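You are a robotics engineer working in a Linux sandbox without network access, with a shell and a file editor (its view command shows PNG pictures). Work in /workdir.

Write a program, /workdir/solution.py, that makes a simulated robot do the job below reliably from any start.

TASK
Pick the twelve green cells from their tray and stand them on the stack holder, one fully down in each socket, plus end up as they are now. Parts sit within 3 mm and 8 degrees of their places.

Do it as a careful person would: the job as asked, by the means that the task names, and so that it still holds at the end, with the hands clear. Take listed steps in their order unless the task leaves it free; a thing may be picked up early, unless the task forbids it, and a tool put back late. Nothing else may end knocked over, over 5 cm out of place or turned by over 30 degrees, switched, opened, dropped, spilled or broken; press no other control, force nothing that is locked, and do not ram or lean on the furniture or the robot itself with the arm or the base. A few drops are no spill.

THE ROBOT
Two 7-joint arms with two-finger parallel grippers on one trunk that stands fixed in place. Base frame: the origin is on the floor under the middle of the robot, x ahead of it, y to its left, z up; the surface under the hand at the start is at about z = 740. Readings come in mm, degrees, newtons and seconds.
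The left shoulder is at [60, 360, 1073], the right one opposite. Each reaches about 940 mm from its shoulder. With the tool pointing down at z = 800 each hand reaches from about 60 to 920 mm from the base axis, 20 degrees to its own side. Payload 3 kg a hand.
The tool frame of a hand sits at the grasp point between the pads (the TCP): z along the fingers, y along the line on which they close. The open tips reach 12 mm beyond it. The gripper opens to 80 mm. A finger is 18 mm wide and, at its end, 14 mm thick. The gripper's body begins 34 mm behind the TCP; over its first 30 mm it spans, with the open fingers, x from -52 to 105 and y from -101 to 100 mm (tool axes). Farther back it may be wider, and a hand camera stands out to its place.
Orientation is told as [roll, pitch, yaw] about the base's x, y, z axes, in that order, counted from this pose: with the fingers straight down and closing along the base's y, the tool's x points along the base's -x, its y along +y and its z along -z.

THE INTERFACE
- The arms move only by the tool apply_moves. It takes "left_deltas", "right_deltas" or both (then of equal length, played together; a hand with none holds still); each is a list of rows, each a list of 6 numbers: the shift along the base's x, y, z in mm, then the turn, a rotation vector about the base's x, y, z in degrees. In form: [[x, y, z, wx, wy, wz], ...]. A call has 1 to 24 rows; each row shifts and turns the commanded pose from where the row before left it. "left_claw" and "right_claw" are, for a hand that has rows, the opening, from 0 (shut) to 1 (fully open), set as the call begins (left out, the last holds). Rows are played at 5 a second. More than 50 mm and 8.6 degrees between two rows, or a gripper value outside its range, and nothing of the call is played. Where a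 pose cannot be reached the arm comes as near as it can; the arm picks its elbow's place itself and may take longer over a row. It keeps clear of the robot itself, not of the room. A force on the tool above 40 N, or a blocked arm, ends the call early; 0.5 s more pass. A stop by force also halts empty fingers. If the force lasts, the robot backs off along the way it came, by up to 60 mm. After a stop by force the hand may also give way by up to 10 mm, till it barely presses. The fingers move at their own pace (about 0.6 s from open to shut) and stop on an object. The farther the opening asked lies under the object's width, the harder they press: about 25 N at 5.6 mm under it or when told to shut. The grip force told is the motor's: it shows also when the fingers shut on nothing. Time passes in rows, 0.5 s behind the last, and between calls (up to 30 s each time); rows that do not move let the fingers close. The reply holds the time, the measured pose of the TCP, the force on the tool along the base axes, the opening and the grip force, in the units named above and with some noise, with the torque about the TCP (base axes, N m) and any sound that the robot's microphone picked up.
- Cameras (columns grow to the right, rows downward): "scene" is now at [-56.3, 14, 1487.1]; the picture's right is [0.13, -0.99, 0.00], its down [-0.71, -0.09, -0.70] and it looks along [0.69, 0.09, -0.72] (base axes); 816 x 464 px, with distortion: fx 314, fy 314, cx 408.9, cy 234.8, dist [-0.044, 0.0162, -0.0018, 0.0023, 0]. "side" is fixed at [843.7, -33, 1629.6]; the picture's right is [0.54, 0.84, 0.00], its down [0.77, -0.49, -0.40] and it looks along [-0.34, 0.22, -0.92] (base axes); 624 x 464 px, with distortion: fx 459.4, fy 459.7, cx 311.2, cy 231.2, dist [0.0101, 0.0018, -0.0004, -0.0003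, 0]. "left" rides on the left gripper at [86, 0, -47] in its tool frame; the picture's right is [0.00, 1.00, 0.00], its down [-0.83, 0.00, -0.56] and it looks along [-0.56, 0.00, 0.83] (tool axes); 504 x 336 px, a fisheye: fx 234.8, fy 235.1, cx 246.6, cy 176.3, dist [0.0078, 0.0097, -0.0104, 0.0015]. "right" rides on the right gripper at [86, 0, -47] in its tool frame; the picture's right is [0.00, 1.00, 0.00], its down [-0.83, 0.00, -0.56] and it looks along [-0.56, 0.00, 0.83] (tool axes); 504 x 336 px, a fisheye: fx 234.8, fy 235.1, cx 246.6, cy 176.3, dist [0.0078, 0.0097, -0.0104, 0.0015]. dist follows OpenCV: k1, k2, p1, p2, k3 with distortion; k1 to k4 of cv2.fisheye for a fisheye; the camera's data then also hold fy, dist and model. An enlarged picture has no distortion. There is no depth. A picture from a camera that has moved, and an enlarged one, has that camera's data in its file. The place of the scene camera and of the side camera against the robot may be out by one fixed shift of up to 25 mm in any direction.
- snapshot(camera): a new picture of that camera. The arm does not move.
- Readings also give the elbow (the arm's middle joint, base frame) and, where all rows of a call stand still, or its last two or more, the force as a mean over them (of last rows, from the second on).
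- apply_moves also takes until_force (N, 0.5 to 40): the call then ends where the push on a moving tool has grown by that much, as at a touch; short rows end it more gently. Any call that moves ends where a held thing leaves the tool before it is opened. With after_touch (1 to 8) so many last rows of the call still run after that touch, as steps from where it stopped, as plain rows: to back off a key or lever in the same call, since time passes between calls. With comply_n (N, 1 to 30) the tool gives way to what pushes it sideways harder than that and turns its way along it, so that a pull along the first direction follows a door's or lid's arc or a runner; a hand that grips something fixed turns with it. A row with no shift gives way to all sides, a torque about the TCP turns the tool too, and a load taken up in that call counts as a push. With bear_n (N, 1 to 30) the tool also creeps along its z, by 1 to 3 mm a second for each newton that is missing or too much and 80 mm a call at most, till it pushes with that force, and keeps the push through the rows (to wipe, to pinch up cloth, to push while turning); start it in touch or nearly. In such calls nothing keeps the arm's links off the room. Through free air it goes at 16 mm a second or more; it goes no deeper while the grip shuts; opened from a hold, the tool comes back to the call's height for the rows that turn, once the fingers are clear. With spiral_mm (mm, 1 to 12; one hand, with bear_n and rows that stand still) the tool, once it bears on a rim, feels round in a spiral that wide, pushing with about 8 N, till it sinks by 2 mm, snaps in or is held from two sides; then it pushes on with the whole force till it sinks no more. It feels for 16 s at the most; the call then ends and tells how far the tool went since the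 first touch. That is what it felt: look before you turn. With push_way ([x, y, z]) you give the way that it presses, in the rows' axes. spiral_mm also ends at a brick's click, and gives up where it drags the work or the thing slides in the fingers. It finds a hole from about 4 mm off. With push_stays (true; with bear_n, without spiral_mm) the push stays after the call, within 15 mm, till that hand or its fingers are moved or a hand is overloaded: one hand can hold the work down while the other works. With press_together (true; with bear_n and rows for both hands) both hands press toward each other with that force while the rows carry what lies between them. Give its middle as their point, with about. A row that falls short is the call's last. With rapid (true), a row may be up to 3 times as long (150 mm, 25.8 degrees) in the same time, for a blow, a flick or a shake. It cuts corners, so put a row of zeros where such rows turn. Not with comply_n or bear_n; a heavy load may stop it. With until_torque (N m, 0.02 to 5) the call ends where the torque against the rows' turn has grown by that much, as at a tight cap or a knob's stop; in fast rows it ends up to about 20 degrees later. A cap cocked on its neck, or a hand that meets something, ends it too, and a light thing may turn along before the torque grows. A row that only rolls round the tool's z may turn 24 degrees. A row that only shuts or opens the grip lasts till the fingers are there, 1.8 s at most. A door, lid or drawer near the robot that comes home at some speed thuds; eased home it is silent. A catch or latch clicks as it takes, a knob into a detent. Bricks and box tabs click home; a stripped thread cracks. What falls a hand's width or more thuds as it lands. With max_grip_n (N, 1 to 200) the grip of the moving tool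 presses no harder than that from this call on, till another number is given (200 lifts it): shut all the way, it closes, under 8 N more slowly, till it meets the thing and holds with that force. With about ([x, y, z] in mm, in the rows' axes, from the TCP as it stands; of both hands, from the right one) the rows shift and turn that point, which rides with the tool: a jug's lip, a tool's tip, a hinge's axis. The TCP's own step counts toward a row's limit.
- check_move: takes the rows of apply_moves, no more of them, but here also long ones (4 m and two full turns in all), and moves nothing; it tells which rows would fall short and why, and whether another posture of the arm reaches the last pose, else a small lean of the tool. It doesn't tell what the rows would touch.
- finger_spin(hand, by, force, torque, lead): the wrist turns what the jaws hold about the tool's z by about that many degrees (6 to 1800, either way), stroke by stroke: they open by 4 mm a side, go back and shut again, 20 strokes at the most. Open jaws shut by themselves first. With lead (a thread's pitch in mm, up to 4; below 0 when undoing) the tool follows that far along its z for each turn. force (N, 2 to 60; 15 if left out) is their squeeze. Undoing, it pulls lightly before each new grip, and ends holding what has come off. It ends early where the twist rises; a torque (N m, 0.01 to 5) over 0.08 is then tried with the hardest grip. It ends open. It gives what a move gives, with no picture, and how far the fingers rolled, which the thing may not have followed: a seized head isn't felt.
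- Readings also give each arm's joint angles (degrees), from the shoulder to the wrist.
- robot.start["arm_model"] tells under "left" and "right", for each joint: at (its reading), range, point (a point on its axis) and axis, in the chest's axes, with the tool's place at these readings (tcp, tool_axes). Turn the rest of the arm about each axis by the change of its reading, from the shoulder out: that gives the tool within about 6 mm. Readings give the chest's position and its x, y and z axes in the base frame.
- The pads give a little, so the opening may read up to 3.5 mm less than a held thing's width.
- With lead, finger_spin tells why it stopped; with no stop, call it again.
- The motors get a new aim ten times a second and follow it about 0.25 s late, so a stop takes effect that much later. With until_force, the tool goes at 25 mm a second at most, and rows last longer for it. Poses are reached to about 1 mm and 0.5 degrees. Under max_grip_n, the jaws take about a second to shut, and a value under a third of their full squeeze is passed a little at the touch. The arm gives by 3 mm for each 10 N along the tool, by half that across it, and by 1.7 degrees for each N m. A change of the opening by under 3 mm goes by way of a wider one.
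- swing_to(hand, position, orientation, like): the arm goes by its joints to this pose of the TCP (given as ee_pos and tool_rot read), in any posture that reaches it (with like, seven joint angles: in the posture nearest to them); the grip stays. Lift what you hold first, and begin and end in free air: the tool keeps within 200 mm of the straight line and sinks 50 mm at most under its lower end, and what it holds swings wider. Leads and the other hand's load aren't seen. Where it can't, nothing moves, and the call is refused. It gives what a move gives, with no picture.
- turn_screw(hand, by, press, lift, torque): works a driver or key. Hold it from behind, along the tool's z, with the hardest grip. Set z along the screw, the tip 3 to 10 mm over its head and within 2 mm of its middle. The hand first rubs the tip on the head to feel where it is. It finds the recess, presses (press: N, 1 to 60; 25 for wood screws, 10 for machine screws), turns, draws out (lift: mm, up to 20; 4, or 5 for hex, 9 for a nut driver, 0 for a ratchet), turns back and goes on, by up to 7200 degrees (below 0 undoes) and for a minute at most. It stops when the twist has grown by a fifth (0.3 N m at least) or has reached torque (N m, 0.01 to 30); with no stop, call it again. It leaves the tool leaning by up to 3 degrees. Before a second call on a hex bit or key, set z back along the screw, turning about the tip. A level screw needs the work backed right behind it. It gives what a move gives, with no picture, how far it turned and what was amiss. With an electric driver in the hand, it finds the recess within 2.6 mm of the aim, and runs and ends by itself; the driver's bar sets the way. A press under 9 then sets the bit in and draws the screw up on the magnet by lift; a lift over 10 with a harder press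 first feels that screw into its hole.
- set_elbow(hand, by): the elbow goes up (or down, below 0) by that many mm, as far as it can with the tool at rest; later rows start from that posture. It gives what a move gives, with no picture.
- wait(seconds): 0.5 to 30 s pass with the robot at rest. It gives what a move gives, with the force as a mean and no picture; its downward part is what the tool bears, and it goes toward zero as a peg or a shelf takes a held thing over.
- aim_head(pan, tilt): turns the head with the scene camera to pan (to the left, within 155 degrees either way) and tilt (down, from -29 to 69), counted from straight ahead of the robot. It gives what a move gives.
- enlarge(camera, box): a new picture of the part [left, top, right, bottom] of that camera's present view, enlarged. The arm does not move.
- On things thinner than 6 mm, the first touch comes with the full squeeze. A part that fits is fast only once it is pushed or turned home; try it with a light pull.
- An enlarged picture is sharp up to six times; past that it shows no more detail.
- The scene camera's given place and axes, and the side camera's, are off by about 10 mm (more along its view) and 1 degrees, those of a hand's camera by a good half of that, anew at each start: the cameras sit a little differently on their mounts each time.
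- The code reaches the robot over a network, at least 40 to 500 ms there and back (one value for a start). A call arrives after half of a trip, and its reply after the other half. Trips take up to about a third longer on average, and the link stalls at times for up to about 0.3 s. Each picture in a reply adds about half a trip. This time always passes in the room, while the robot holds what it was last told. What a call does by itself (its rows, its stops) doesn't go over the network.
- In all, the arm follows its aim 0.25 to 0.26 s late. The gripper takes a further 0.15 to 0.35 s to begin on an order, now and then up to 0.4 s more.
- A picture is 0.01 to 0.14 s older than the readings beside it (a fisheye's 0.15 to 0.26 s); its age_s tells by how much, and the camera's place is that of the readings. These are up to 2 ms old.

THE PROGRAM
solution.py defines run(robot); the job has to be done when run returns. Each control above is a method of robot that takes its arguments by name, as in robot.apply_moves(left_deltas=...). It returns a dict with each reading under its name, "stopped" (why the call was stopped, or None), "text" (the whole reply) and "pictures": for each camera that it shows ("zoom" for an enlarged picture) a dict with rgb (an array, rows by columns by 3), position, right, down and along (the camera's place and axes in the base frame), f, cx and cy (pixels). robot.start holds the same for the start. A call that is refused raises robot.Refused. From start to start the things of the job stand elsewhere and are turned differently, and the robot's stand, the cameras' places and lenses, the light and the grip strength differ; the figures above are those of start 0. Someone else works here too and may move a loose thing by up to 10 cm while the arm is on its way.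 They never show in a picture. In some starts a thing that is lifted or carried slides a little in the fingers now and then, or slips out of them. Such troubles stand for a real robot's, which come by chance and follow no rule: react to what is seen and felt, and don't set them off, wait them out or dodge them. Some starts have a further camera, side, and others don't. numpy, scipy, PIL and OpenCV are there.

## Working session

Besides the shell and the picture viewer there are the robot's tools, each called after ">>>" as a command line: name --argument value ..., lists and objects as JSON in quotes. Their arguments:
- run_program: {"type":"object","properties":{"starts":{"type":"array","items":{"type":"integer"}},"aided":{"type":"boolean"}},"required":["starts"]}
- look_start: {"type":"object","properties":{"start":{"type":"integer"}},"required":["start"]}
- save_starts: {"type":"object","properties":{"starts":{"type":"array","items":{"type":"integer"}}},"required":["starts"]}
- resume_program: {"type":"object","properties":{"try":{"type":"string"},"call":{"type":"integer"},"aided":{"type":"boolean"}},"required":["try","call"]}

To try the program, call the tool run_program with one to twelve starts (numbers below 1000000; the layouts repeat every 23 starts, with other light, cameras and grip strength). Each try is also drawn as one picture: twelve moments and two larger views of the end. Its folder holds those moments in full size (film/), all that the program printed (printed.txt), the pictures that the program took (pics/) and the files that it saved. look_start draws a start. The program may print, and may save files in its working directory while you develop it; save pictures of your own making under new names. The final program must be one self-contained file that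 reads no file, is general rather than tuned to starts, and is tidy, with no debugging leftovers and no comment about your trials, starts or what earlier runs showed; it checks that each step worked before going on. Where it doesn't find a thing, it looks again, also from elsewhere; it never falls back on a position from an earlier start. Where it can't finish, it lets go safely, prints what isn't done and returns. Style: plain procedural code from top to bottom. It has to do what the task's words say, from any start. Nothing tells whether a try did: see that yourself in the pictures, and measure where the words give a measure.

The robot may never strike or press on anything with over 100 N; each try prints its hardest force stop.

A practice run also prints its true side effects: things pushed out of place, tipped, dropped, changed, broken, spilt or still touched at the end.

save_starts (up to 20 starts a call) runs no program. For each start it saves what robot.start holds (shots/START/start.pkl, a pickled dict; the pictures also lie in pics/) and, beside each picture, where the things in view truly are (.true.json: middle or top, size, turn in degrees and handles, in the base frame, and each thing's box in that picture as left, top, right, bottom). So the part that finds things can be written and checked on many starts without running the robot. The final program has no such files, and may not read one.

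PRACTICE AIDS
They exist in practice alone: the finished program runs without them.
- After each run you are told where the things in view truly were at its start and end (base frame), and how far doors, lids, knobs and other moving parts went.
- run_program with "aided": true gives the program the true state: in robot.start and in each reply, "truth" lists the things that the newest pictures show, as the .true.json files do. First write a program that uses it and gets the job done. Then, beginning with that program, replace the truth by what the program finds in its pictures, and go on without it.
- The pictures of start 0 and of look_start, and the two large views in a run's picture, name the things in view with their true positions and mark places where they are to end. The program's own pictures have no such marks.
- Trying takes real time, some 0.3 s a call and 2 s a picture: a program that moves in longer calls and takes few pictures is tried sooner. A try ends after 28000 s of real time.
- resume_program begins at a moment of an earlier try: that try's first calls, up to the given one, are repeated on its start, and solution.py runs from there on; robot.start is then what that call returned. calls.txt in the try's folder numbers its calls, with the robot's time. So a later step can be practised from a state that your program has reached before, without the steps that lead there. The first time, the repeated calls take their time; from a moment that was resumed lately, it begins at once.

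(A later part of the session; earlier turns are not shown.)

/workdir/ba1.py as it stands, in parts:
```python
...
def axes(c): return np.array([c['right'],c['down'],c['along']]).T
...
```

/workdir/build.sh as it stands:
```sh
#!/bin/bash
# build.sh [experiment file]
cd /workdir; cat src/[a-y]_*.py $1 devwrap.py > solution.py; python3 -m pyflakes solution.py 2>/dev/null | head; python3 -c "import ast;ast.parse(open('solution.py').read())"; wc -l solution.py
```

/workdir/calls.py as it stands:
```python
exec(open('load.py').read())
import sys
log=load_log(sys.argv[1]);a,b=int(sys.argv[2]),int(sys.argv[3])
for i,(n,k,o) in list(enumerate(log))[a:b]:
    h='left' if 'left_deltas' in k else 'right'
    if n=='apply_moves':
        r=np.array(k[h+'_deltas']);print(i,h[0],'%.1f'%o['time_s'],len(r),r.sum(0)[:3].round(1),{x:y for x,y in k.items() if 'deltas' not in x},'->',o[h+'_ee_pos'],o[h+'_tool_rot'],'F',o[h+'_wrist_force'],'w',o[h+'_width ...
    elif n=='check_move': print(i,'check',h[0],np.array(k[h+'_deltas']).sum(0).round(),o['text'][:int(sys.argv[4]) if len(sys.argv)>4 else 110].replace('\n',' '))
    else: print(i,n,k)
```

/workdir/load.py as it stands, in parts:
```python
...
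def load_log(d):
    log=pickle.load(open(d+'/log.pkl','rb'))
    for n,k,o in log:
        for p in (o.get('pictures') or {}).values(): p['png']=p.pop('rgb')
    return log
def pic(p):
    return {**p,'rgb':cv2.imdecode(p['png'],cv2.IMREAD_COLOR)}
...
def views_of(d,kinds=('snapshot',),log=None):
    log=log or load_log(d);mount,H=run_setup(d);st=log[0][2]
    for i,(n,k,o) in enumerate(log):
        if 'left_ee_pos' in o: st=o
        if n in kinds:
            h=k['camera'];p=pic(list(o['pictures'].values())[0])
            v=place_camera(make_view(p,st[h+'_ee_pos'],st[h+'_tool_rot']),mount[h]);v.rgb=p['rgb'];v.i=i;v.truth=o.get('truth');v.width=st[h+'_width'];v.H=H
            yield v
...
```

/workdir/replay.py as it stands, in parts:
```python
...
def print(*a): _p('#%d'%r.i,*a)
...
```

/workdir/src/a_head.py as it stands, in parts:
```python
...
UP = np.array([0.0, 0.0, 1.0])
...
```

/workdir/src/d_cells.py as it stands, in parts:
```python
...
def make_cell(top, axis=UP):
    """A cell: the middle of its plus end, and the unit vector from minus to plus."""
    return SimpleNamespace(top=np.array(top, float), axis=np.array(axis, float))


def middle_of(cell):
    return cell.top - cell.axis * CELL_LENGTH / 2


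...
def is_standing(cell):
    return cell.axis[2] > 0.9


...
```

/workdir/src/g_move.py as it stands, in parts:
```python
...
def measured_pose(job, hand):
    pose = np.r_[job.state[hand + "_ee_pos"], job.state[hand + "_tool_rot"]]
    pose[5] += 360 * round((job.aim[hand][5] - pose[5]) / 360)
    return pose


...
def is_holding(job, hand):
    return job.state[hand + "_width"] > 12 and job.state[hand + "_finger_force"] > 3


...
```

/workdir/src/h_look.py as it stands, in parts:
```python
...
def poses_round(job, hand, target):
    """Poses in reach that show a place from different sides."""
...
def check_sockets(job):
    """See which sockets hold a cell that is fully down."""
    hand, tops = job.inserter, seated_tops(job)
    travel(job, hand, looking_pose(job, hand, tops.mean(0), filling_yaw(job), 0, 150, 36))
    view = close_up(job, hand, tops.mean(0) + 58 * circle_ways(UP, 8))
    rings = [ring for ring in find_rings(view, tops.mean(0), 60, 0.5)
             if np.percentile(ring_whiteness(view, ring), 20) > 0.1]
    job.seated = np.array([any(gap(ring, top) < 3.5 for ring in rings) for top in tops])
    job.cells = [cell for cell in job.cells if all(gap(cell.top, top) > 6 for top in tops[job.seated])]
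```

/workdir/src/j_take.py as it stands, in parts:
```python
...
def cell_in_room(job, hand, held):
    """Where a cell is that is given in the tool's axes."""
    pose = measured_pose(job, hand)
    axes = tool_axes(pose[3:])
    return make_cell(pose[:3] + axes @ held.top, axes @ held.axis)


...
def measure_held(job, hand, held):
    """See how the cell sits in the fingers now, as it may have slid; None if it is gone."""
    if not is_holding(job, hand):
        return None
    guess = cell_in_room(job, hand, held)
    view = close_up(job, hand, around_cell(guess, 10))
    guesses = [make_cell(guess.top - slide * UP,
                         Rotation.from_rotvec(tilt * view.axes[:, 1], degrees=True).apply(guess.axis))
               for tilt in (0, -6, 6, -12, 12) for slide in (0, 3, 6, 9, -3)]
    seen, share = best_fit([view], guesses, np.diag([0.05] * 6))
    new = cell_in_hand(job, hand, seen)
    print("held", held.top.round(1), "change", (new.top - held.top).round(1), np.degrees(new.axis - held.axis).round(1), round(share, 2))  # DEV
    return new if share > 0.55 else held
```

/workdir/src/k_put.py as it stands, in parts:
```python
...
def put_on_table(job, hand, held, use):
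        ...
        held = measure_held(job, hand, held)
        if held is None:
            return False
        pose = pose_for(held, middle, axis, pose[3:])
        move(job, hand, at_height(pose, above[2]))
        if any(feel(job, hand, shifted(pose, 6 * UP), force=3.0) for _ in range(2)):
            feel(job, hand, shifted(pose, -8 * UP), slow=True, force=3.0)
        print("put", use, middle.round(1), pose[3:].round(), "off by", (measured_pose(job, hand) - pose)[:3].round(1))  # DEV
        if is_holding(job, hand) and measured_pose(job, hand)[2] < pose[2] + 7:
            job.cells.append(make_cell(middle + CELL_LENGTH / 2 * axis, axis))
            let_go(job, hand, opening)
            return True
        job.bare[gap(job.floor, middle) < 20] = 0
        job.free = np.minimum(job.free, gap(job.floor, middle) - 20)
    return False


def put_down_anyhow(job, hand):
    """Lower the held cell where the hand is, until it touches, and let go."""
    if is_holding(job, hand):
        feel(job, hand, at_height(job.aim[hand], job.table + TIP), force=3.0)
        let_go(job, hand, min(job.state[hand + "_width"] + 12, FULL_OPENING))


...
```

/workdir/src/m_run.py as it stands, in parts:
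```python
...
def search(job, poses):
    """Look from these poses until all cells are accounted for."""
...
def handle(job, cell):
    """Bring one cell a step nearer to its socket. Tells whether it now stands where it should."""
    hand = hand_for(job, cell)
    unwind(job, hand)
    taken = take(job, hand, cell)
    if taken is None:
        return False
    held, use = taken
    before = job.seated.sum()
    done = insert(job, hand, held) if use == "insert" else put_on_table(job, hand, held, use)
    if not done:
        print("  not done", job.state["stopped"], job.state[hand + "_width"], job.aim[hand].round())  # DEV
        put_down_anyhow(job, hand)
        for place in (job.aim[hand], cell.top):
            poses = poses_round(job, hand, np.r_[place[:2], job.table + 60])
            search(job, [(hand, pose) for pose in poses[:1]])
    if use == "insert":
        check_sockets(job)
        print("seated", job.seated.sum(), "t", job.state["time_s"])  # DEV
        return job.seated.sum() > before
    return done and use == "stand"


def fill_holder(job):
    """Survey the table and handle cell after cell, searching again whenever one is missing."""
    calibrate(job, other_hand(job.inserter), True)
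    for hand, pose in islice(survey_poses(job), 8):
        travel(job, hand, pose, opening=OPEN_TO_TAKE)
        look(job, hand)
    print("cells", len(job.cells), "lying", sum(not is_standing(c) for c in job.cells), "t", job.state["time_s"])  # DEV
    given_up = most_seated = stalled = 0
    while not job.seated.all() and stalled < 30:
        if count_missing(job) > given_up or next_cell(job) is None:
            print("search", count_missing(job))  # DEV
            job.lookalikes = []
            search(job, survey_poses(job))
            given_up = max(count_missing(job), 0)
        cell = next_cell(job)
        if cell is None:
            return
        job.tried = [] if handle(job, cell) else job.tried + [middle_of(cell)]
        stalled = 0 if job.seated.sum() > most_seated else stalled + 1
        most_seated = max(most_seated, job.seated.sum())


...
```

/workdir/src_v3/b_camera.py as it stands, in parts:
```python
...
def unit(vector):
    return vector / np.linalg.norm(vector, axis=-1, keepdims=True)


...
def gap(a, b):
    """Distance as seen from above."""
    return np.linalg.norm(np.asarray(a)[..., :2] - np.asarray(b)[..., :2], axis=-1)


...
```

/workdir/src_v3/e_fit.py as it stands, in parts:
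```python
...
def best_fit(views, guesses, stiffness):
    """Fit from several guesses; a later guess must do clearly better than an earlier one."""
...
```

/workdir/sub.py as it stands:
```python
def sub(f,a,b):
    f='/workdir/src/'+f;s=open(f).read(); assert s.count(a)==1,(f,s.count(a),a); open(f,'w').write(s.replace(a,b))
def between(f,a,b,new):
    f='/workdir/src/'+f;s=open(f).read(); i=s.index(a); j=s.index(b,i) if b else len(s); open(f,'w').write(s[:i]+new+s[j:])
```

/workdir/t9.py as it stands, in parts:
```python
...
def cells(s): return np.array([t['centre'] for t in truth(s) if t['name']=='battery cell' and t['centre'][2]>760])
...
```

```bash
cd /workdir && awk -F'[# ]' '$2>=278 && $2<=300' runs/021_start86/dev.txt | cut -c1-170; python3 calls.py runs/021_start86 283 295 100; python3 - <<'E'
exec(open('load.py').read())
log=load_log('runs/021_start86')
for i in range(284,294):
    print(i,[(t['centre'],t['tilt']) for t in log[i][2].get('truth') or [] if t['name']=='battery cell' and gap(t['centre'],[688,-69])<60])
print(log[-1][2]['truth'][0])
zs=[(i,o) for i,(n,k,o) in enumerate(log) if n=='enlarge']
ims=[pic(o['pictures']['zoom'])['rgb'] for i,o in zs if i in (290,291,292,293,294)]+[pic(zs[-1][1]['pictures']['zoom'])['rgb']]
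cv2.imwrite('/tmp/m.png',np.hstack([cv2.resize(im,(700,700)) for im in ims])[...,::-1])
E
```

```text
#279 take right insert [541.3 178.  804.2] fit [-0.1  0.   0.3] 0.97 [ 0.  0. -2.] 0.0
#283 held [-0.6 -0.   4.5] change [-0.3  0.  -0.1] [-0.2  0.6  0. ] 0.9
#289   socket 2.5 [ 0.1  1.3 -4.5 -0.2  0.1  0.1] deepest -4.8 True
#292 seated 7 t 476.6
#299 take right insert [470.8 144.3 804.2] fit [-0.6  0.7  0.4] 0.99 [0. 0. 1.] 0.0
283 enlarge {'camera': 'right', 'box': [171, 141, 349, 320]}
284 r 461.3 4 [ -3.3  -1.8 -62.6] {'until_force': 4.0} -> [686.4, -65.5, 840.7] [0.5, -0.7, 0.1] F [-0.7, -0.7, -0.8] w 17.3 
285 r 462.5 3 [0.7 1.8 0.9] {'until_force': 4.0} -> [687.6, -62.3, 843.0] [0.5, -0.3, 0.1] F [0.3, -0.4, -0.2] w 17.3 
286 r 463.7 3 [-0.5 -1.4 -1.4] {'until_force': 4.0} -> [687.3, -63.6, 841.4] [0.5, -0.3, 0.1] F [0.4, 1.2, -0.4] w 17.3 
287 r 465.3 7 [ 0.   0.  -7.8] {'until_force': 3.0} -> [686.6, -62.2, 839.0] [0.4, -0.3, 0.1] F [0.9, -0.5, -0.6] w 17.3 stopped in row 5 (right hand): the force on the tool changed by as much as was asked; the 
288 r 468.4 12 [-0.  0.  0.] {'bear_n': 2} -> [687.0, -62.8, 836.9] [0.2, -0.4, 0.1] F [0.8, 0.0, -0.4] w 17.3 
289 r 472.7 18 [ 0. -0.  0.] {'bear_n': 2} -> [687.2, -62.4, 834.1] [0.4, -0.3, 0.1] F [0.2, -1.1, -0.9] w 17.3 
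290 r 474.7 4 [0. 0. 0.] {'right_claw': 0.3125} -> [687.0, -61.5, 834.0] [0.4, -0.3, 0.1] F [0.5, -0.1, -0.8] w 25.4 
291 r 476.6 6 [-10.6   0.6  64.8] {} -> [676.1, -63.6, 899.4] [0.3, 0.1, 0.0] F [-0.2, -1.2, 1.2] w 25.4 
292 enlarge {'camera': 'right', 'box': [161, 83, 334, 255]}
293 check r [-206.  207.  -90.    0.    0.    1.] every row is in reach
294 r 479.6 10 [-206.3  206.8   -9.6] {'right_claw': 0.425} -> [469.4, 143.8, 886.6] [0.2, 0.1, 0.8] F [0.0, 0.4, -0.2] w 34.2 
284 [([688.0, -84.0, 788.0], 0), ([670.0, -33.0, 788.0], 0), ([687.0, -65.0, 804.0], 1), ([670.0, -54.0, 788.0], 0), ([670.0, -94.0, 788.0], 0), ([670.0, -74.0, 788.0], 0), ([688.0, -105.0, 788.0], 0)]
285 [([688.0, -84.0, 788.0], 0), ([670.0, -33.0, 788.0], 0), ([688.0, -62.0, 807.0], 0), ([670.0, -54.0, 788.0], 0), ([670.0, -94.0, 788.0], 0), ([670.0, -74.0, 788.0], 0), ([688.0, -105.0, 788.0], 0)]
286 [([688.0, -84.0, 788.0], 0), ([670.0, -33.0, 788.0], 0), ([688.0, -64.0, 805.0], 0), ([670.0, -54.0, 788.0], 0), ([670.0, -94.0, 788.0], 0), ([670.0, -74.0, 788.0], 0), ([688.0, -105.0, 788.0], 0)]
287 [([688.0, -84.0, 788.0], 0), ([670.0, -33.0, 788.0], 0), ([687.0, -62.0, 803.0], 0), ([670.0, -54.0, 788.0], 0), ([670.0, -94.0, 788.0], 0), ([670.0, -74.0, 788.0], 0), ([688.0, -105.0, 788.0], 0)]
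288 [([688.0, -84.0, 788.0], 0), ([670.0, -33.0, 788.0], 0), ([688.0, -63.0, 801.0], 0), ([669.0, -53.0, 788.0], 0), ([670.0, -94.0, 788.0], 0), ([670.0, -74.0, 788.0], 0), ([688.0, -105.0, 788.0], 0)]
289 [([688.0, -84.0, 789.0], 0), ([670.0, -33.0, 788.0], 0), ([688.0, -63.0, 798.0], 1), ([669.0, -53.0, 789.0], 0), ([670.0, -94.0, 788.0], 0), ([670.0, -74.0, 788.0], 0), ([688.0, -105.0, 788.0], 0)]
290 [([688.0, -84.0, 788.0], 0), ([670.0, -33.0, 788.0], 0), ([688.0, -63.0, 788.0], 0), ([669.0, -53.0, 789.0], 0), ([670.0, -94.0, 788.0], 0), ([670.0, -74.0, 788.0], 0), ([688.0, -105.0, 788.0], 0)]
291 [([688.0, -84.0, 788.0], 0), ([670.0, -33.0, 788.0], 0), ([688.0, -63.0, 788.0], 0), ([669.0, -53.0, 789.0], 0), ([670.0, -94.0, 788.0], 0), ([670.0, -74.0, 788.0], 0), ([688.0, -105.0, 788.0], 0)]
292 [([688.0, -84.0, 788.0], 0), ([670.0, -33.0, 788.0], 0), ([688.0, -63.0, 788.0], 0), ([669.0, -53.0, 789.0], 0), ([670.0, -94.0, 788.0], 0), ([670.0, -74.0, 788.0], 0), ([688.0, -105.0, 788.0], 0)]
293 [([688.0, -84.0, 788.0], 0), ([670.0, -33.0, 788.0], 0), ([688.0, -63.0, 788.0], 0), ([669.0, -53.0, 789.0], 0), ([670.0, -94.0, 788.0], 0), ([670.0, -74.0, 788.0], 0), ([688.0, -105.0, 788.0], 0)]
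{'name': 'battery cell', 'centre': [706.0, -94.0, 788.0], 'size': [18.0, 18.0, 65.0], 'yaw': 115.0, 'tilt': 0, 'foot_top_z': [756.0, 821.0]}
```

View /tmp/m.png

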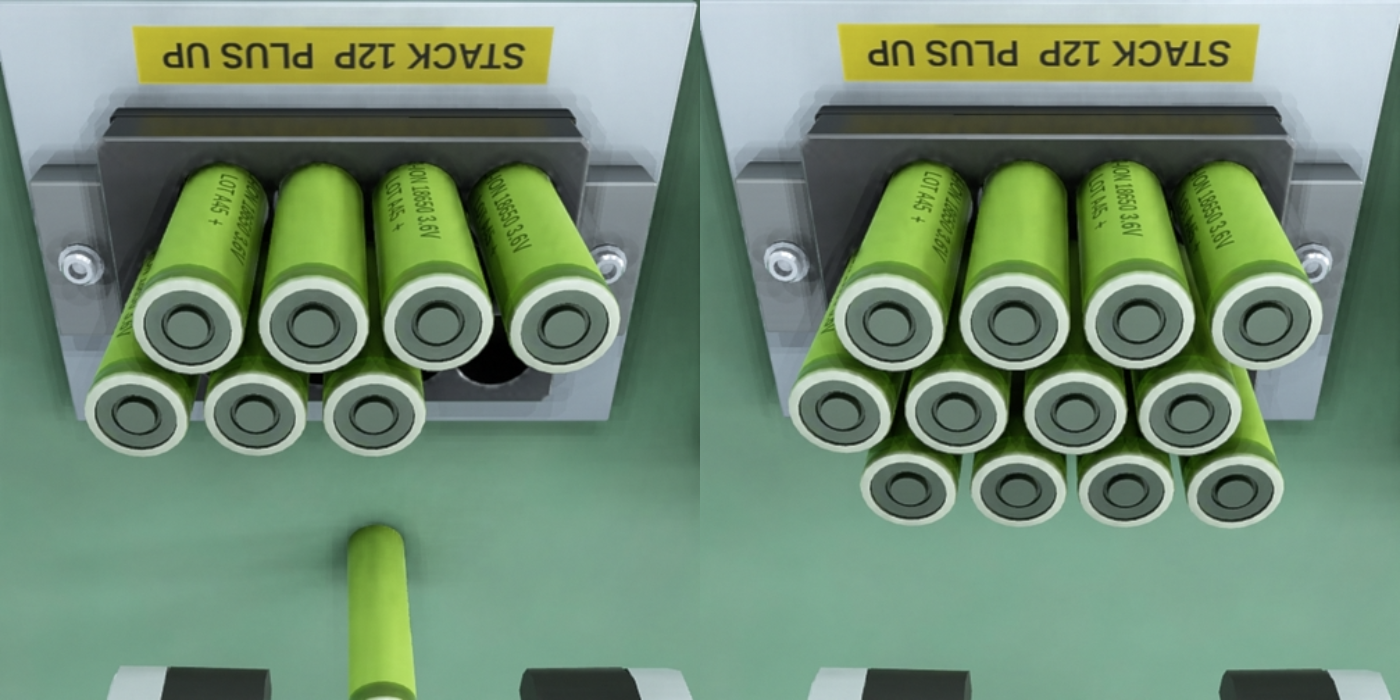

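```bash
cd /workdir && awk -F'[# ]' '$2>=85 && $2<=150' runs/021_start89/dev.txt | cut -c1-170; python3 calls.py runs/021_start89 96 127 60 | cut -c1-200; python3 - <<'E'
exec(open('load.py').read())
log=load_log('runs/021_start89');last=None
for i in range(96,127):
    s=[(t['centre'],t['tilt']) for t in log[i][2].get('truth') or [] if t['name']=='battery cell' and gap(t['centre'],[670,-245])<30]
    if s!=last: print(i,s)
    last=s
E
```

```text
#90 take right insert [ 605.5 -184.8  805.4] fit [-0.   0.1  0.3] 0.96 [ 0.  0. -2.] 0.0
#95 held [-0.7 -0.   3.8] change [-0.8 -0.   0.2] [-0.1 -0.2  0. ] 0.97
#99    [call 99 apply_moves stopped: stopped in row 7 (right hand): the held thing left the tool; the commanded pose is now the measured one]
#99   socket straight [ 0.7 -0.7 -5.  -0.   0.1  0.2] deepest -4.6 True
#99   not done stopped in row 7 (right hand): the held thing left the tool; the commanded pose is now the measured one 0.1 [ 669. -245.  834.   -0.   -0.    0.]
#103 seated 1 t 204.2
#110 take right insert [ 674.  -252.3  805.4] fit [-0.9  1.6  5. ] 0.6 [  0.   0. -60.] 0.5
#114 held [-0.1  0.   5.1] change [ 2.8 -0.1 -3.3] [ 1.  -0.2  0. ] 0.81
#115   spot 130.0
#119 held [ 2.7 -0.1  1.7] change [ 3.8  0.  -7.1] [-0.7  0.  -0. ] 0.99
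#122 put stand [ 560.  -280.   772.9] [-0.  0. -4.] off by [0.9 0.3 0. ]
#124   not done None 33.3 [ 567. -280.  905.   -0.    0.   -3.]
#126 seated 0 t 240.8
#133 take right insert [ 780.9 -129.1  805.4] fit [-0.1 -0.9  0.2] 0.96 [0. 0. 8.] 0.0
#138 held [0.1 0.  4.8] change [-0.7  0.1  0.4] [-0.3 -0.2  0. ] 0.97
#142   socket straight [ 0.  -0.7 -7.1  0.2 -0.2 -0.3] deepest -5.7 True
#146 seated 1 t 271.7
96 r 192.5 4 [ -0.8   0.  -63. ] {'until_force': 4.0} -> [668.2, -243.9, 842.3] [-0.2, -0.2, -0.1] F [0.4, -1.7, -0.7] w 17.2 
97 r 193.7 2 [ 0.4 -0.7  0.1] {'until_force': 4.0} -> [668.2, -243.9, 842.1] [-0.1, -0.1, 0.4] F [0.2, -0.6, -0.7] w 17.2 
98 r 194.8 2 [ 0.4 -0.7  0.3] {'until_force': 4.0} -> [669.1, -244.9, 842.9] [-0.2, -0.1, 0.4] F [0.6, 0.1, -0.2] w 17.2 
99 r 197.3 7 [ 0.   0.  -7.6] {'until_force': 3.0} -> [669.3, -245.3, 834.4] [-0.2, -0.1, 0.4] F [0.1, -0.2, -0.6] w 0.1 stopped in row 7 (right hand): the held thing left the tool; the commanded pose
100 r 200.6 13 [-11.6  18.4 142.7] {'right_claw': 0.425} -> [658.2, -226.3, 978.6] [0.2, -0.3, -59.5] F [0.9, 0.0, 0.1] w 34.1 
101 snapshot {'camera': 'right'}
102 r 204.2 10 [ 21.7   9.  -75.2] {} -> [679.9, -217.7, 902.7] [0.1, 0.1, 0.2] F [0.6, -0.4, 1.3] w 34.1 
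103 enlarge {'camera': 'right', 'box': [157, 79, 330, 252]}
104 check r [ -5. -34. -92.   0.   0. -60.] every row is in reach
105 r 207.7 10 [ -5.5 -34.4 -11.5] {'right_claw': 0.425} -> [674.0, -252.2, 891.1] [0.0, 0.0, -60.0] F [-0.1, 0.0, -0.4] w 34.1 
106 snapshot {'camera': 'right'}
107 check r [  0.   0. -81.   0.   0.   0.] every row is in reach
108 r 210.0 3 [0. 0. 0.] {'right_claw': 0.425} -> [674.0, -252.2, 891.2] [0.0, 0.0, -60.0] F [0.1, 0.0, -0.2] w 34.1 
109 r 213.1 3 [  0.    0.  -52.7] {'until_force': 4.0} -> [674.1, -252.7, 838.5] [0.0, 0.0, -59.9] F [-0.1, -0.6, 1.2] w 34.1 
110 enlarge {'camera': 'right', 'box': [176, 129, 310, 262]}
111 r 215.5 3 [ -0.9   1.6 -23. ] {'until_force': 4.0} -> [672.9, -250.7, 815.5] [0.0, 0.0, -59.9] F [0.2, 0.2, -0.5] w 34.1 
112 r 217.5 4 [0. 0. 0.] {'right_claw': 0.0} -> [672.9, -250.7, 815.5] [0.0, 0.0, -59.9] F [-0.2, -0.4, 0.7] w 17.1 
113 r 221.0 14 [-3.2 30.  90.7] {} -> [669.8, -220.8, 906.7] [0.2, -0.2, 0.0] F [-0.4, -0.1, -0.8] w 17.4 
114 enlarge {'camera': 'right', 'box': [153, 144, 332, 322]}
115 check r [-107.  -59.  -98.   -0.    1.   -4.] every row is in reach
116 r 223.9 6 [-107.2  -59.4    0. ] {} -> [561.9, -278.8, 906.3] [0.2, 0.2, -3.4] F [0.4, 0.4, 0.1] w 17.4 
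117 snapshot {'camera': 'right'}
118 r 225.9 3 [0. 0. 0.] {} -> [562.0, -278.8, 906.0] [-0.1, 1.0, -3.4] F [-0.3, 0.2, -1.2] w 17.4 
119 enlarge {'camera': 'right', 'box': [150, 144, 334, 328]}
120 r 227.7 3 [ 3.7 -0.3  0. ] {} -> [566.5, -279.6, 906.2] [-0.1, 0.5, -3.4] F [-0.3, 0.4, -0.6] w 17.4 
121 r 232.6 4 [  0.    0.  -99.4] {'until_force': 3.0} -> [566.8, -279.4, 807.0] [-0.1, 0.1, -3.4] F [0.5, -0.3, 0.1] w 17.4 
122 r 234.8 11 [  0.   0. -14.] {'until_force': 3.0} -> [567.3, -280.1, 800.0] [-0.1, 0.1, -3.4] F [-0.8, -0.1, 0.5] w 17.4 stopped in row 7 (right hand): the force on the tool changed by as much as w
123 r 236.7 4 [0. 0. 0.] {'right_claw': 0.4175} -> [567.3, -280.2, 800.0] [-0.1, 0.1, -3.4] F [0.1, 0.6, -0.3] w 33.3 
124 r 238.8 7 [  0.    0.  105.4] {} -> [566.2, -279.6, 906.7] [-0.1, 0.1, -3.4] F [-0.4, -0.1, 0.6] w 33.3 
125 r 240.8 6 [112.1  62.2  -3.5] {} -> [679.8, -215.9, 899.9] [-0.1, 0.2, 0.1] F [0.0, -0.7, -0.7] w 33.3 
126 enlarge {'camera': 'right', 'box': [154, 80, 330, 255]}
96 [([669.0, -244.0, 805.0], 0)]
98 [([670.0, -245.0, 806.0], 0)]
99 [([670.0, -245.0, 788.0], 0)]
112 [([670.0, -245.0, 789.0], 1)]
113 [([663.0, -220.0, 880.0], 1)]
116 []
```

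```bash
cd /workdir && awk -F'[# ]' '$2>=45 && $2<=100' runs/021_start72/dev.txt | cut -c1-150; python3 - <<'E'
exec(open('load.py').read())
log=load_log('runs/021_start72');ims=[]
for i in range(48,88):
    n,k,o=log[i]
    if n=='enlarge': ims.append(cv2.resize(pic(o['pictures']['zoom'])['rgb'],(300,300)));print(i,end=' ')
cv2.imwrite('/tmp/m.png',np.hstack(ims)[...,::-1])
E
```

```text
#49 take left stand [810.7  87.8 805.8] fit [-0.2 -0.5  0.5] 0.87 [   0.   10. -200.] 0.0
#53   spot 130.0
#57 held [  2.1   0.  -11.4] change [ 0.1  0.4 -0.1] [0.7 0.1 0.1] 0.92
#60 put stand [540.   20.  773.3] [ 0. 11. 10.] off by [ 0.8 -0.1 21.8]
#61   spot 130.0
#64 held [  2.2   0.4 -11.4] change [-2.6  0.2 11.1] [-5.7 -0.2 -0.8] 0.51
#67 put stand [500.  120.  773.3] [ 0. 11. 61.] off by [-1.4  0.3 21.5]
#68   spot 130.0
#71 held [  2.2   0.4 -11.4] change [-4.7  0.3  9.9] [-8.4 -0.2 -1. ] 0.49
#74 put stand [420.   40.  773.3] [ 0. 11. 48.] off by [ 0.8  2.4 21.2]
#75   spot 130.0
#79 held [  2.2   0.4 -11.4] change [-4.1 -0.1  9.8] [-7.7 -1.  -1. ] 0.65
#82 put stand [ 420.  -160.   773.3] [  -1.    3. -190.] off by [ 1.7 -1.8 11.5]
#83   spot 130.0
#86 held [-1.9  0.3 -1.6] change [-0.4  0.2 11.3] [7.3 0.2 0.9] 0.96
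#89 put stand [ 460.  -240.   773.3] [  -1.   11. -236.] off by [ 0.5 -0.6 -0.3]
#99 take left stand [758.5 177.6 805.8] fit [ 0.4  0.4 -0.1] 0.94 [  0.   0. -15.] 0.0
49 57 64 71 79 86 
```

View /tmp/m.png

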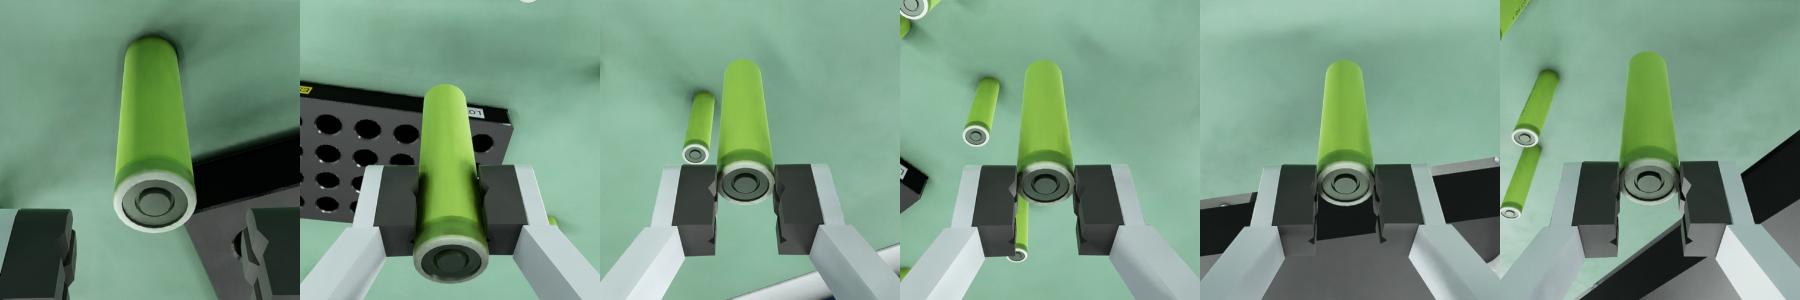

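```bash
cd /workdir && cat > /tmp/ed.py <<'E'
exec(open('/workdir/sub.py').read())
sub('j_take.py','for slide in (0, 3, 6, 9, -3)]','for slide in (0, 3, 6, 9, -3, 13, 17, 21, 25)]')
sub('k_put.py','''        if is_holding(job, hand) and measured_pose(job, hand)[2] < pose[2] + 7:
            job.cells.append''','''        if not is_holding(job, hand) or measured_pose(job, hand)[2] > pose[2] + 7:
            held = measure_held(job, hand, held)
        if held is None:
            return False
        if middle_of(cell_in_room(job, hand, held))[2] < middle[2] + 7:
            job.cells.append''')
sub('h_look.py','''    job.cells = [cell for cell in job.cells if all(gap(cell.top, top) > 6 for top in tops[job.seated])]''',
'''    job.cells = [cell for cell in job.cells
                 if not is_standing(cell) or all(gap(cell.top, top) > 16 for top in tops[job.seated])]''')
between('m_run.py','    if not done:\n','def fill_holder','''    if not done:
        print("  not done", job.state["stopped"], job.state[hand + "_width"], job.aim[hand].round())  # DEV
        put_down_anyhow(job, hand)
    ended_at = job.aim[hand]
    if use == "insert":
        check_sockets(job)
        print("seated", job.seated.sum(), "t", job.state["time_s"])  # DEV
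    if not done:
        for place in (ended_at, cell.top):
            poses = poses_round(job, hand, np.r_[place[:2], job.table + 60])
            search(job, [(hand, pose) for pose in poses[:1]])
    return job.seated.sum() > before or done and use == "stand"


''')
E
python3 /tmp/ed.py; cat > t28.py <<'E'
exec(open('load.py').read())
import time
d='runs/021_start72'
for v in views_of(d,('enlarge',)):
    if v.i in (57,64,71,79):
        held=make_cell([2.2,.4,-11.4],unit(np.array([np.sin(np.radians(10.7)),0,-np.cos(np.radians(10.7))])))
        guess=make_cell(v.tcp+v.axes@held.top,v.axes@held.axis)
        t=time.process_time()
        guesses = [make_cell(guess.top - slide * UP, Rotation.from_rotvec(tilt * v.axes[:, 1], degrees=True).apply(guess.axis)) for tilt in (0, -6, 6, -12, 12) for slide in (0, 3, 6, 9, -3, 13, 17, 21, 25)]
        seen,share=best_fit([v],guesses,np.diag([.05]*6))
        print(v.i,guess.axis,seen.top-guess.top,seen.axis,round(share,2),round(time.process_time()-t,2))
    if v.i>80: break
E
python3 t28.py; sed -n '/^def search/,/^def fill_holder/p' src/m_run.py
```

```text
57 [-0.01 -0.    1.  ] [-0.01  0.01  0.07] [-0.01 -0.    1.  ] 0.92 0.01
64 [0.   0.01 1.  ] [ -0.05   0.25 -21.65] [0.01 0.   1.  ] 1.0 0.05
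71 [0.01 0.   1.  ] [ -0.14   0.21 -21.45] [ 0.02 -0.01  1.  ] 0.96 0.05
79 [-0.    0.01  1.  ] [ -0.25  -0.18 -21.39] [0.01 0.02 1.  ] 0.96 0.05
def search(job, poses):
    """Look from these poses until all cells are accounted for."""
    for hand, pose in poses:
        if count_missing(job) <= 0 and next_cell(job) is not None:
            return
        travel(job, hand, pose, opening=OPEN_TO_TAKE)
        look(job, hand)


def handle(job, cell):
    """Bring one cell a step nearer to its socket. Tells whether it now stands where it should."""
    hand = hand_for(job, cell)
    unwind(job, hand)
    taken = take(job, hand, cell)
    if taken is None:
        return False
    held, use = taken
    before = job.seated.sum()
    done = insert(job, hand, held) if use == "insert" else put_on_table(job, hand, held, use)
    if not done:
        print("  not done", job.state["stopped"], job.state[hand + "_width"], job.aim[hand].round())  # DEV
        put_down_anyhow(job, hand)
    ended_at = job.aim[hand]
    if use == "insert":
        check_sockets(job)
        print("seated", job.seated.sum(), "t", job.state["time_s"])  # DEV
    if not done:
        for place in (ended_at, cell.top):
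            poses = poses_round(job, hand, np.r_[place[:2], job.table + 60])
            search(job, [(hand, pose) for pose in poses[:1]])
    return job.seated.sum() > before or done and use == "stand"


def fill_holder(job):
```

```bash
cd /workdir && ./build.sh
```

```text
1386 solution.py
```

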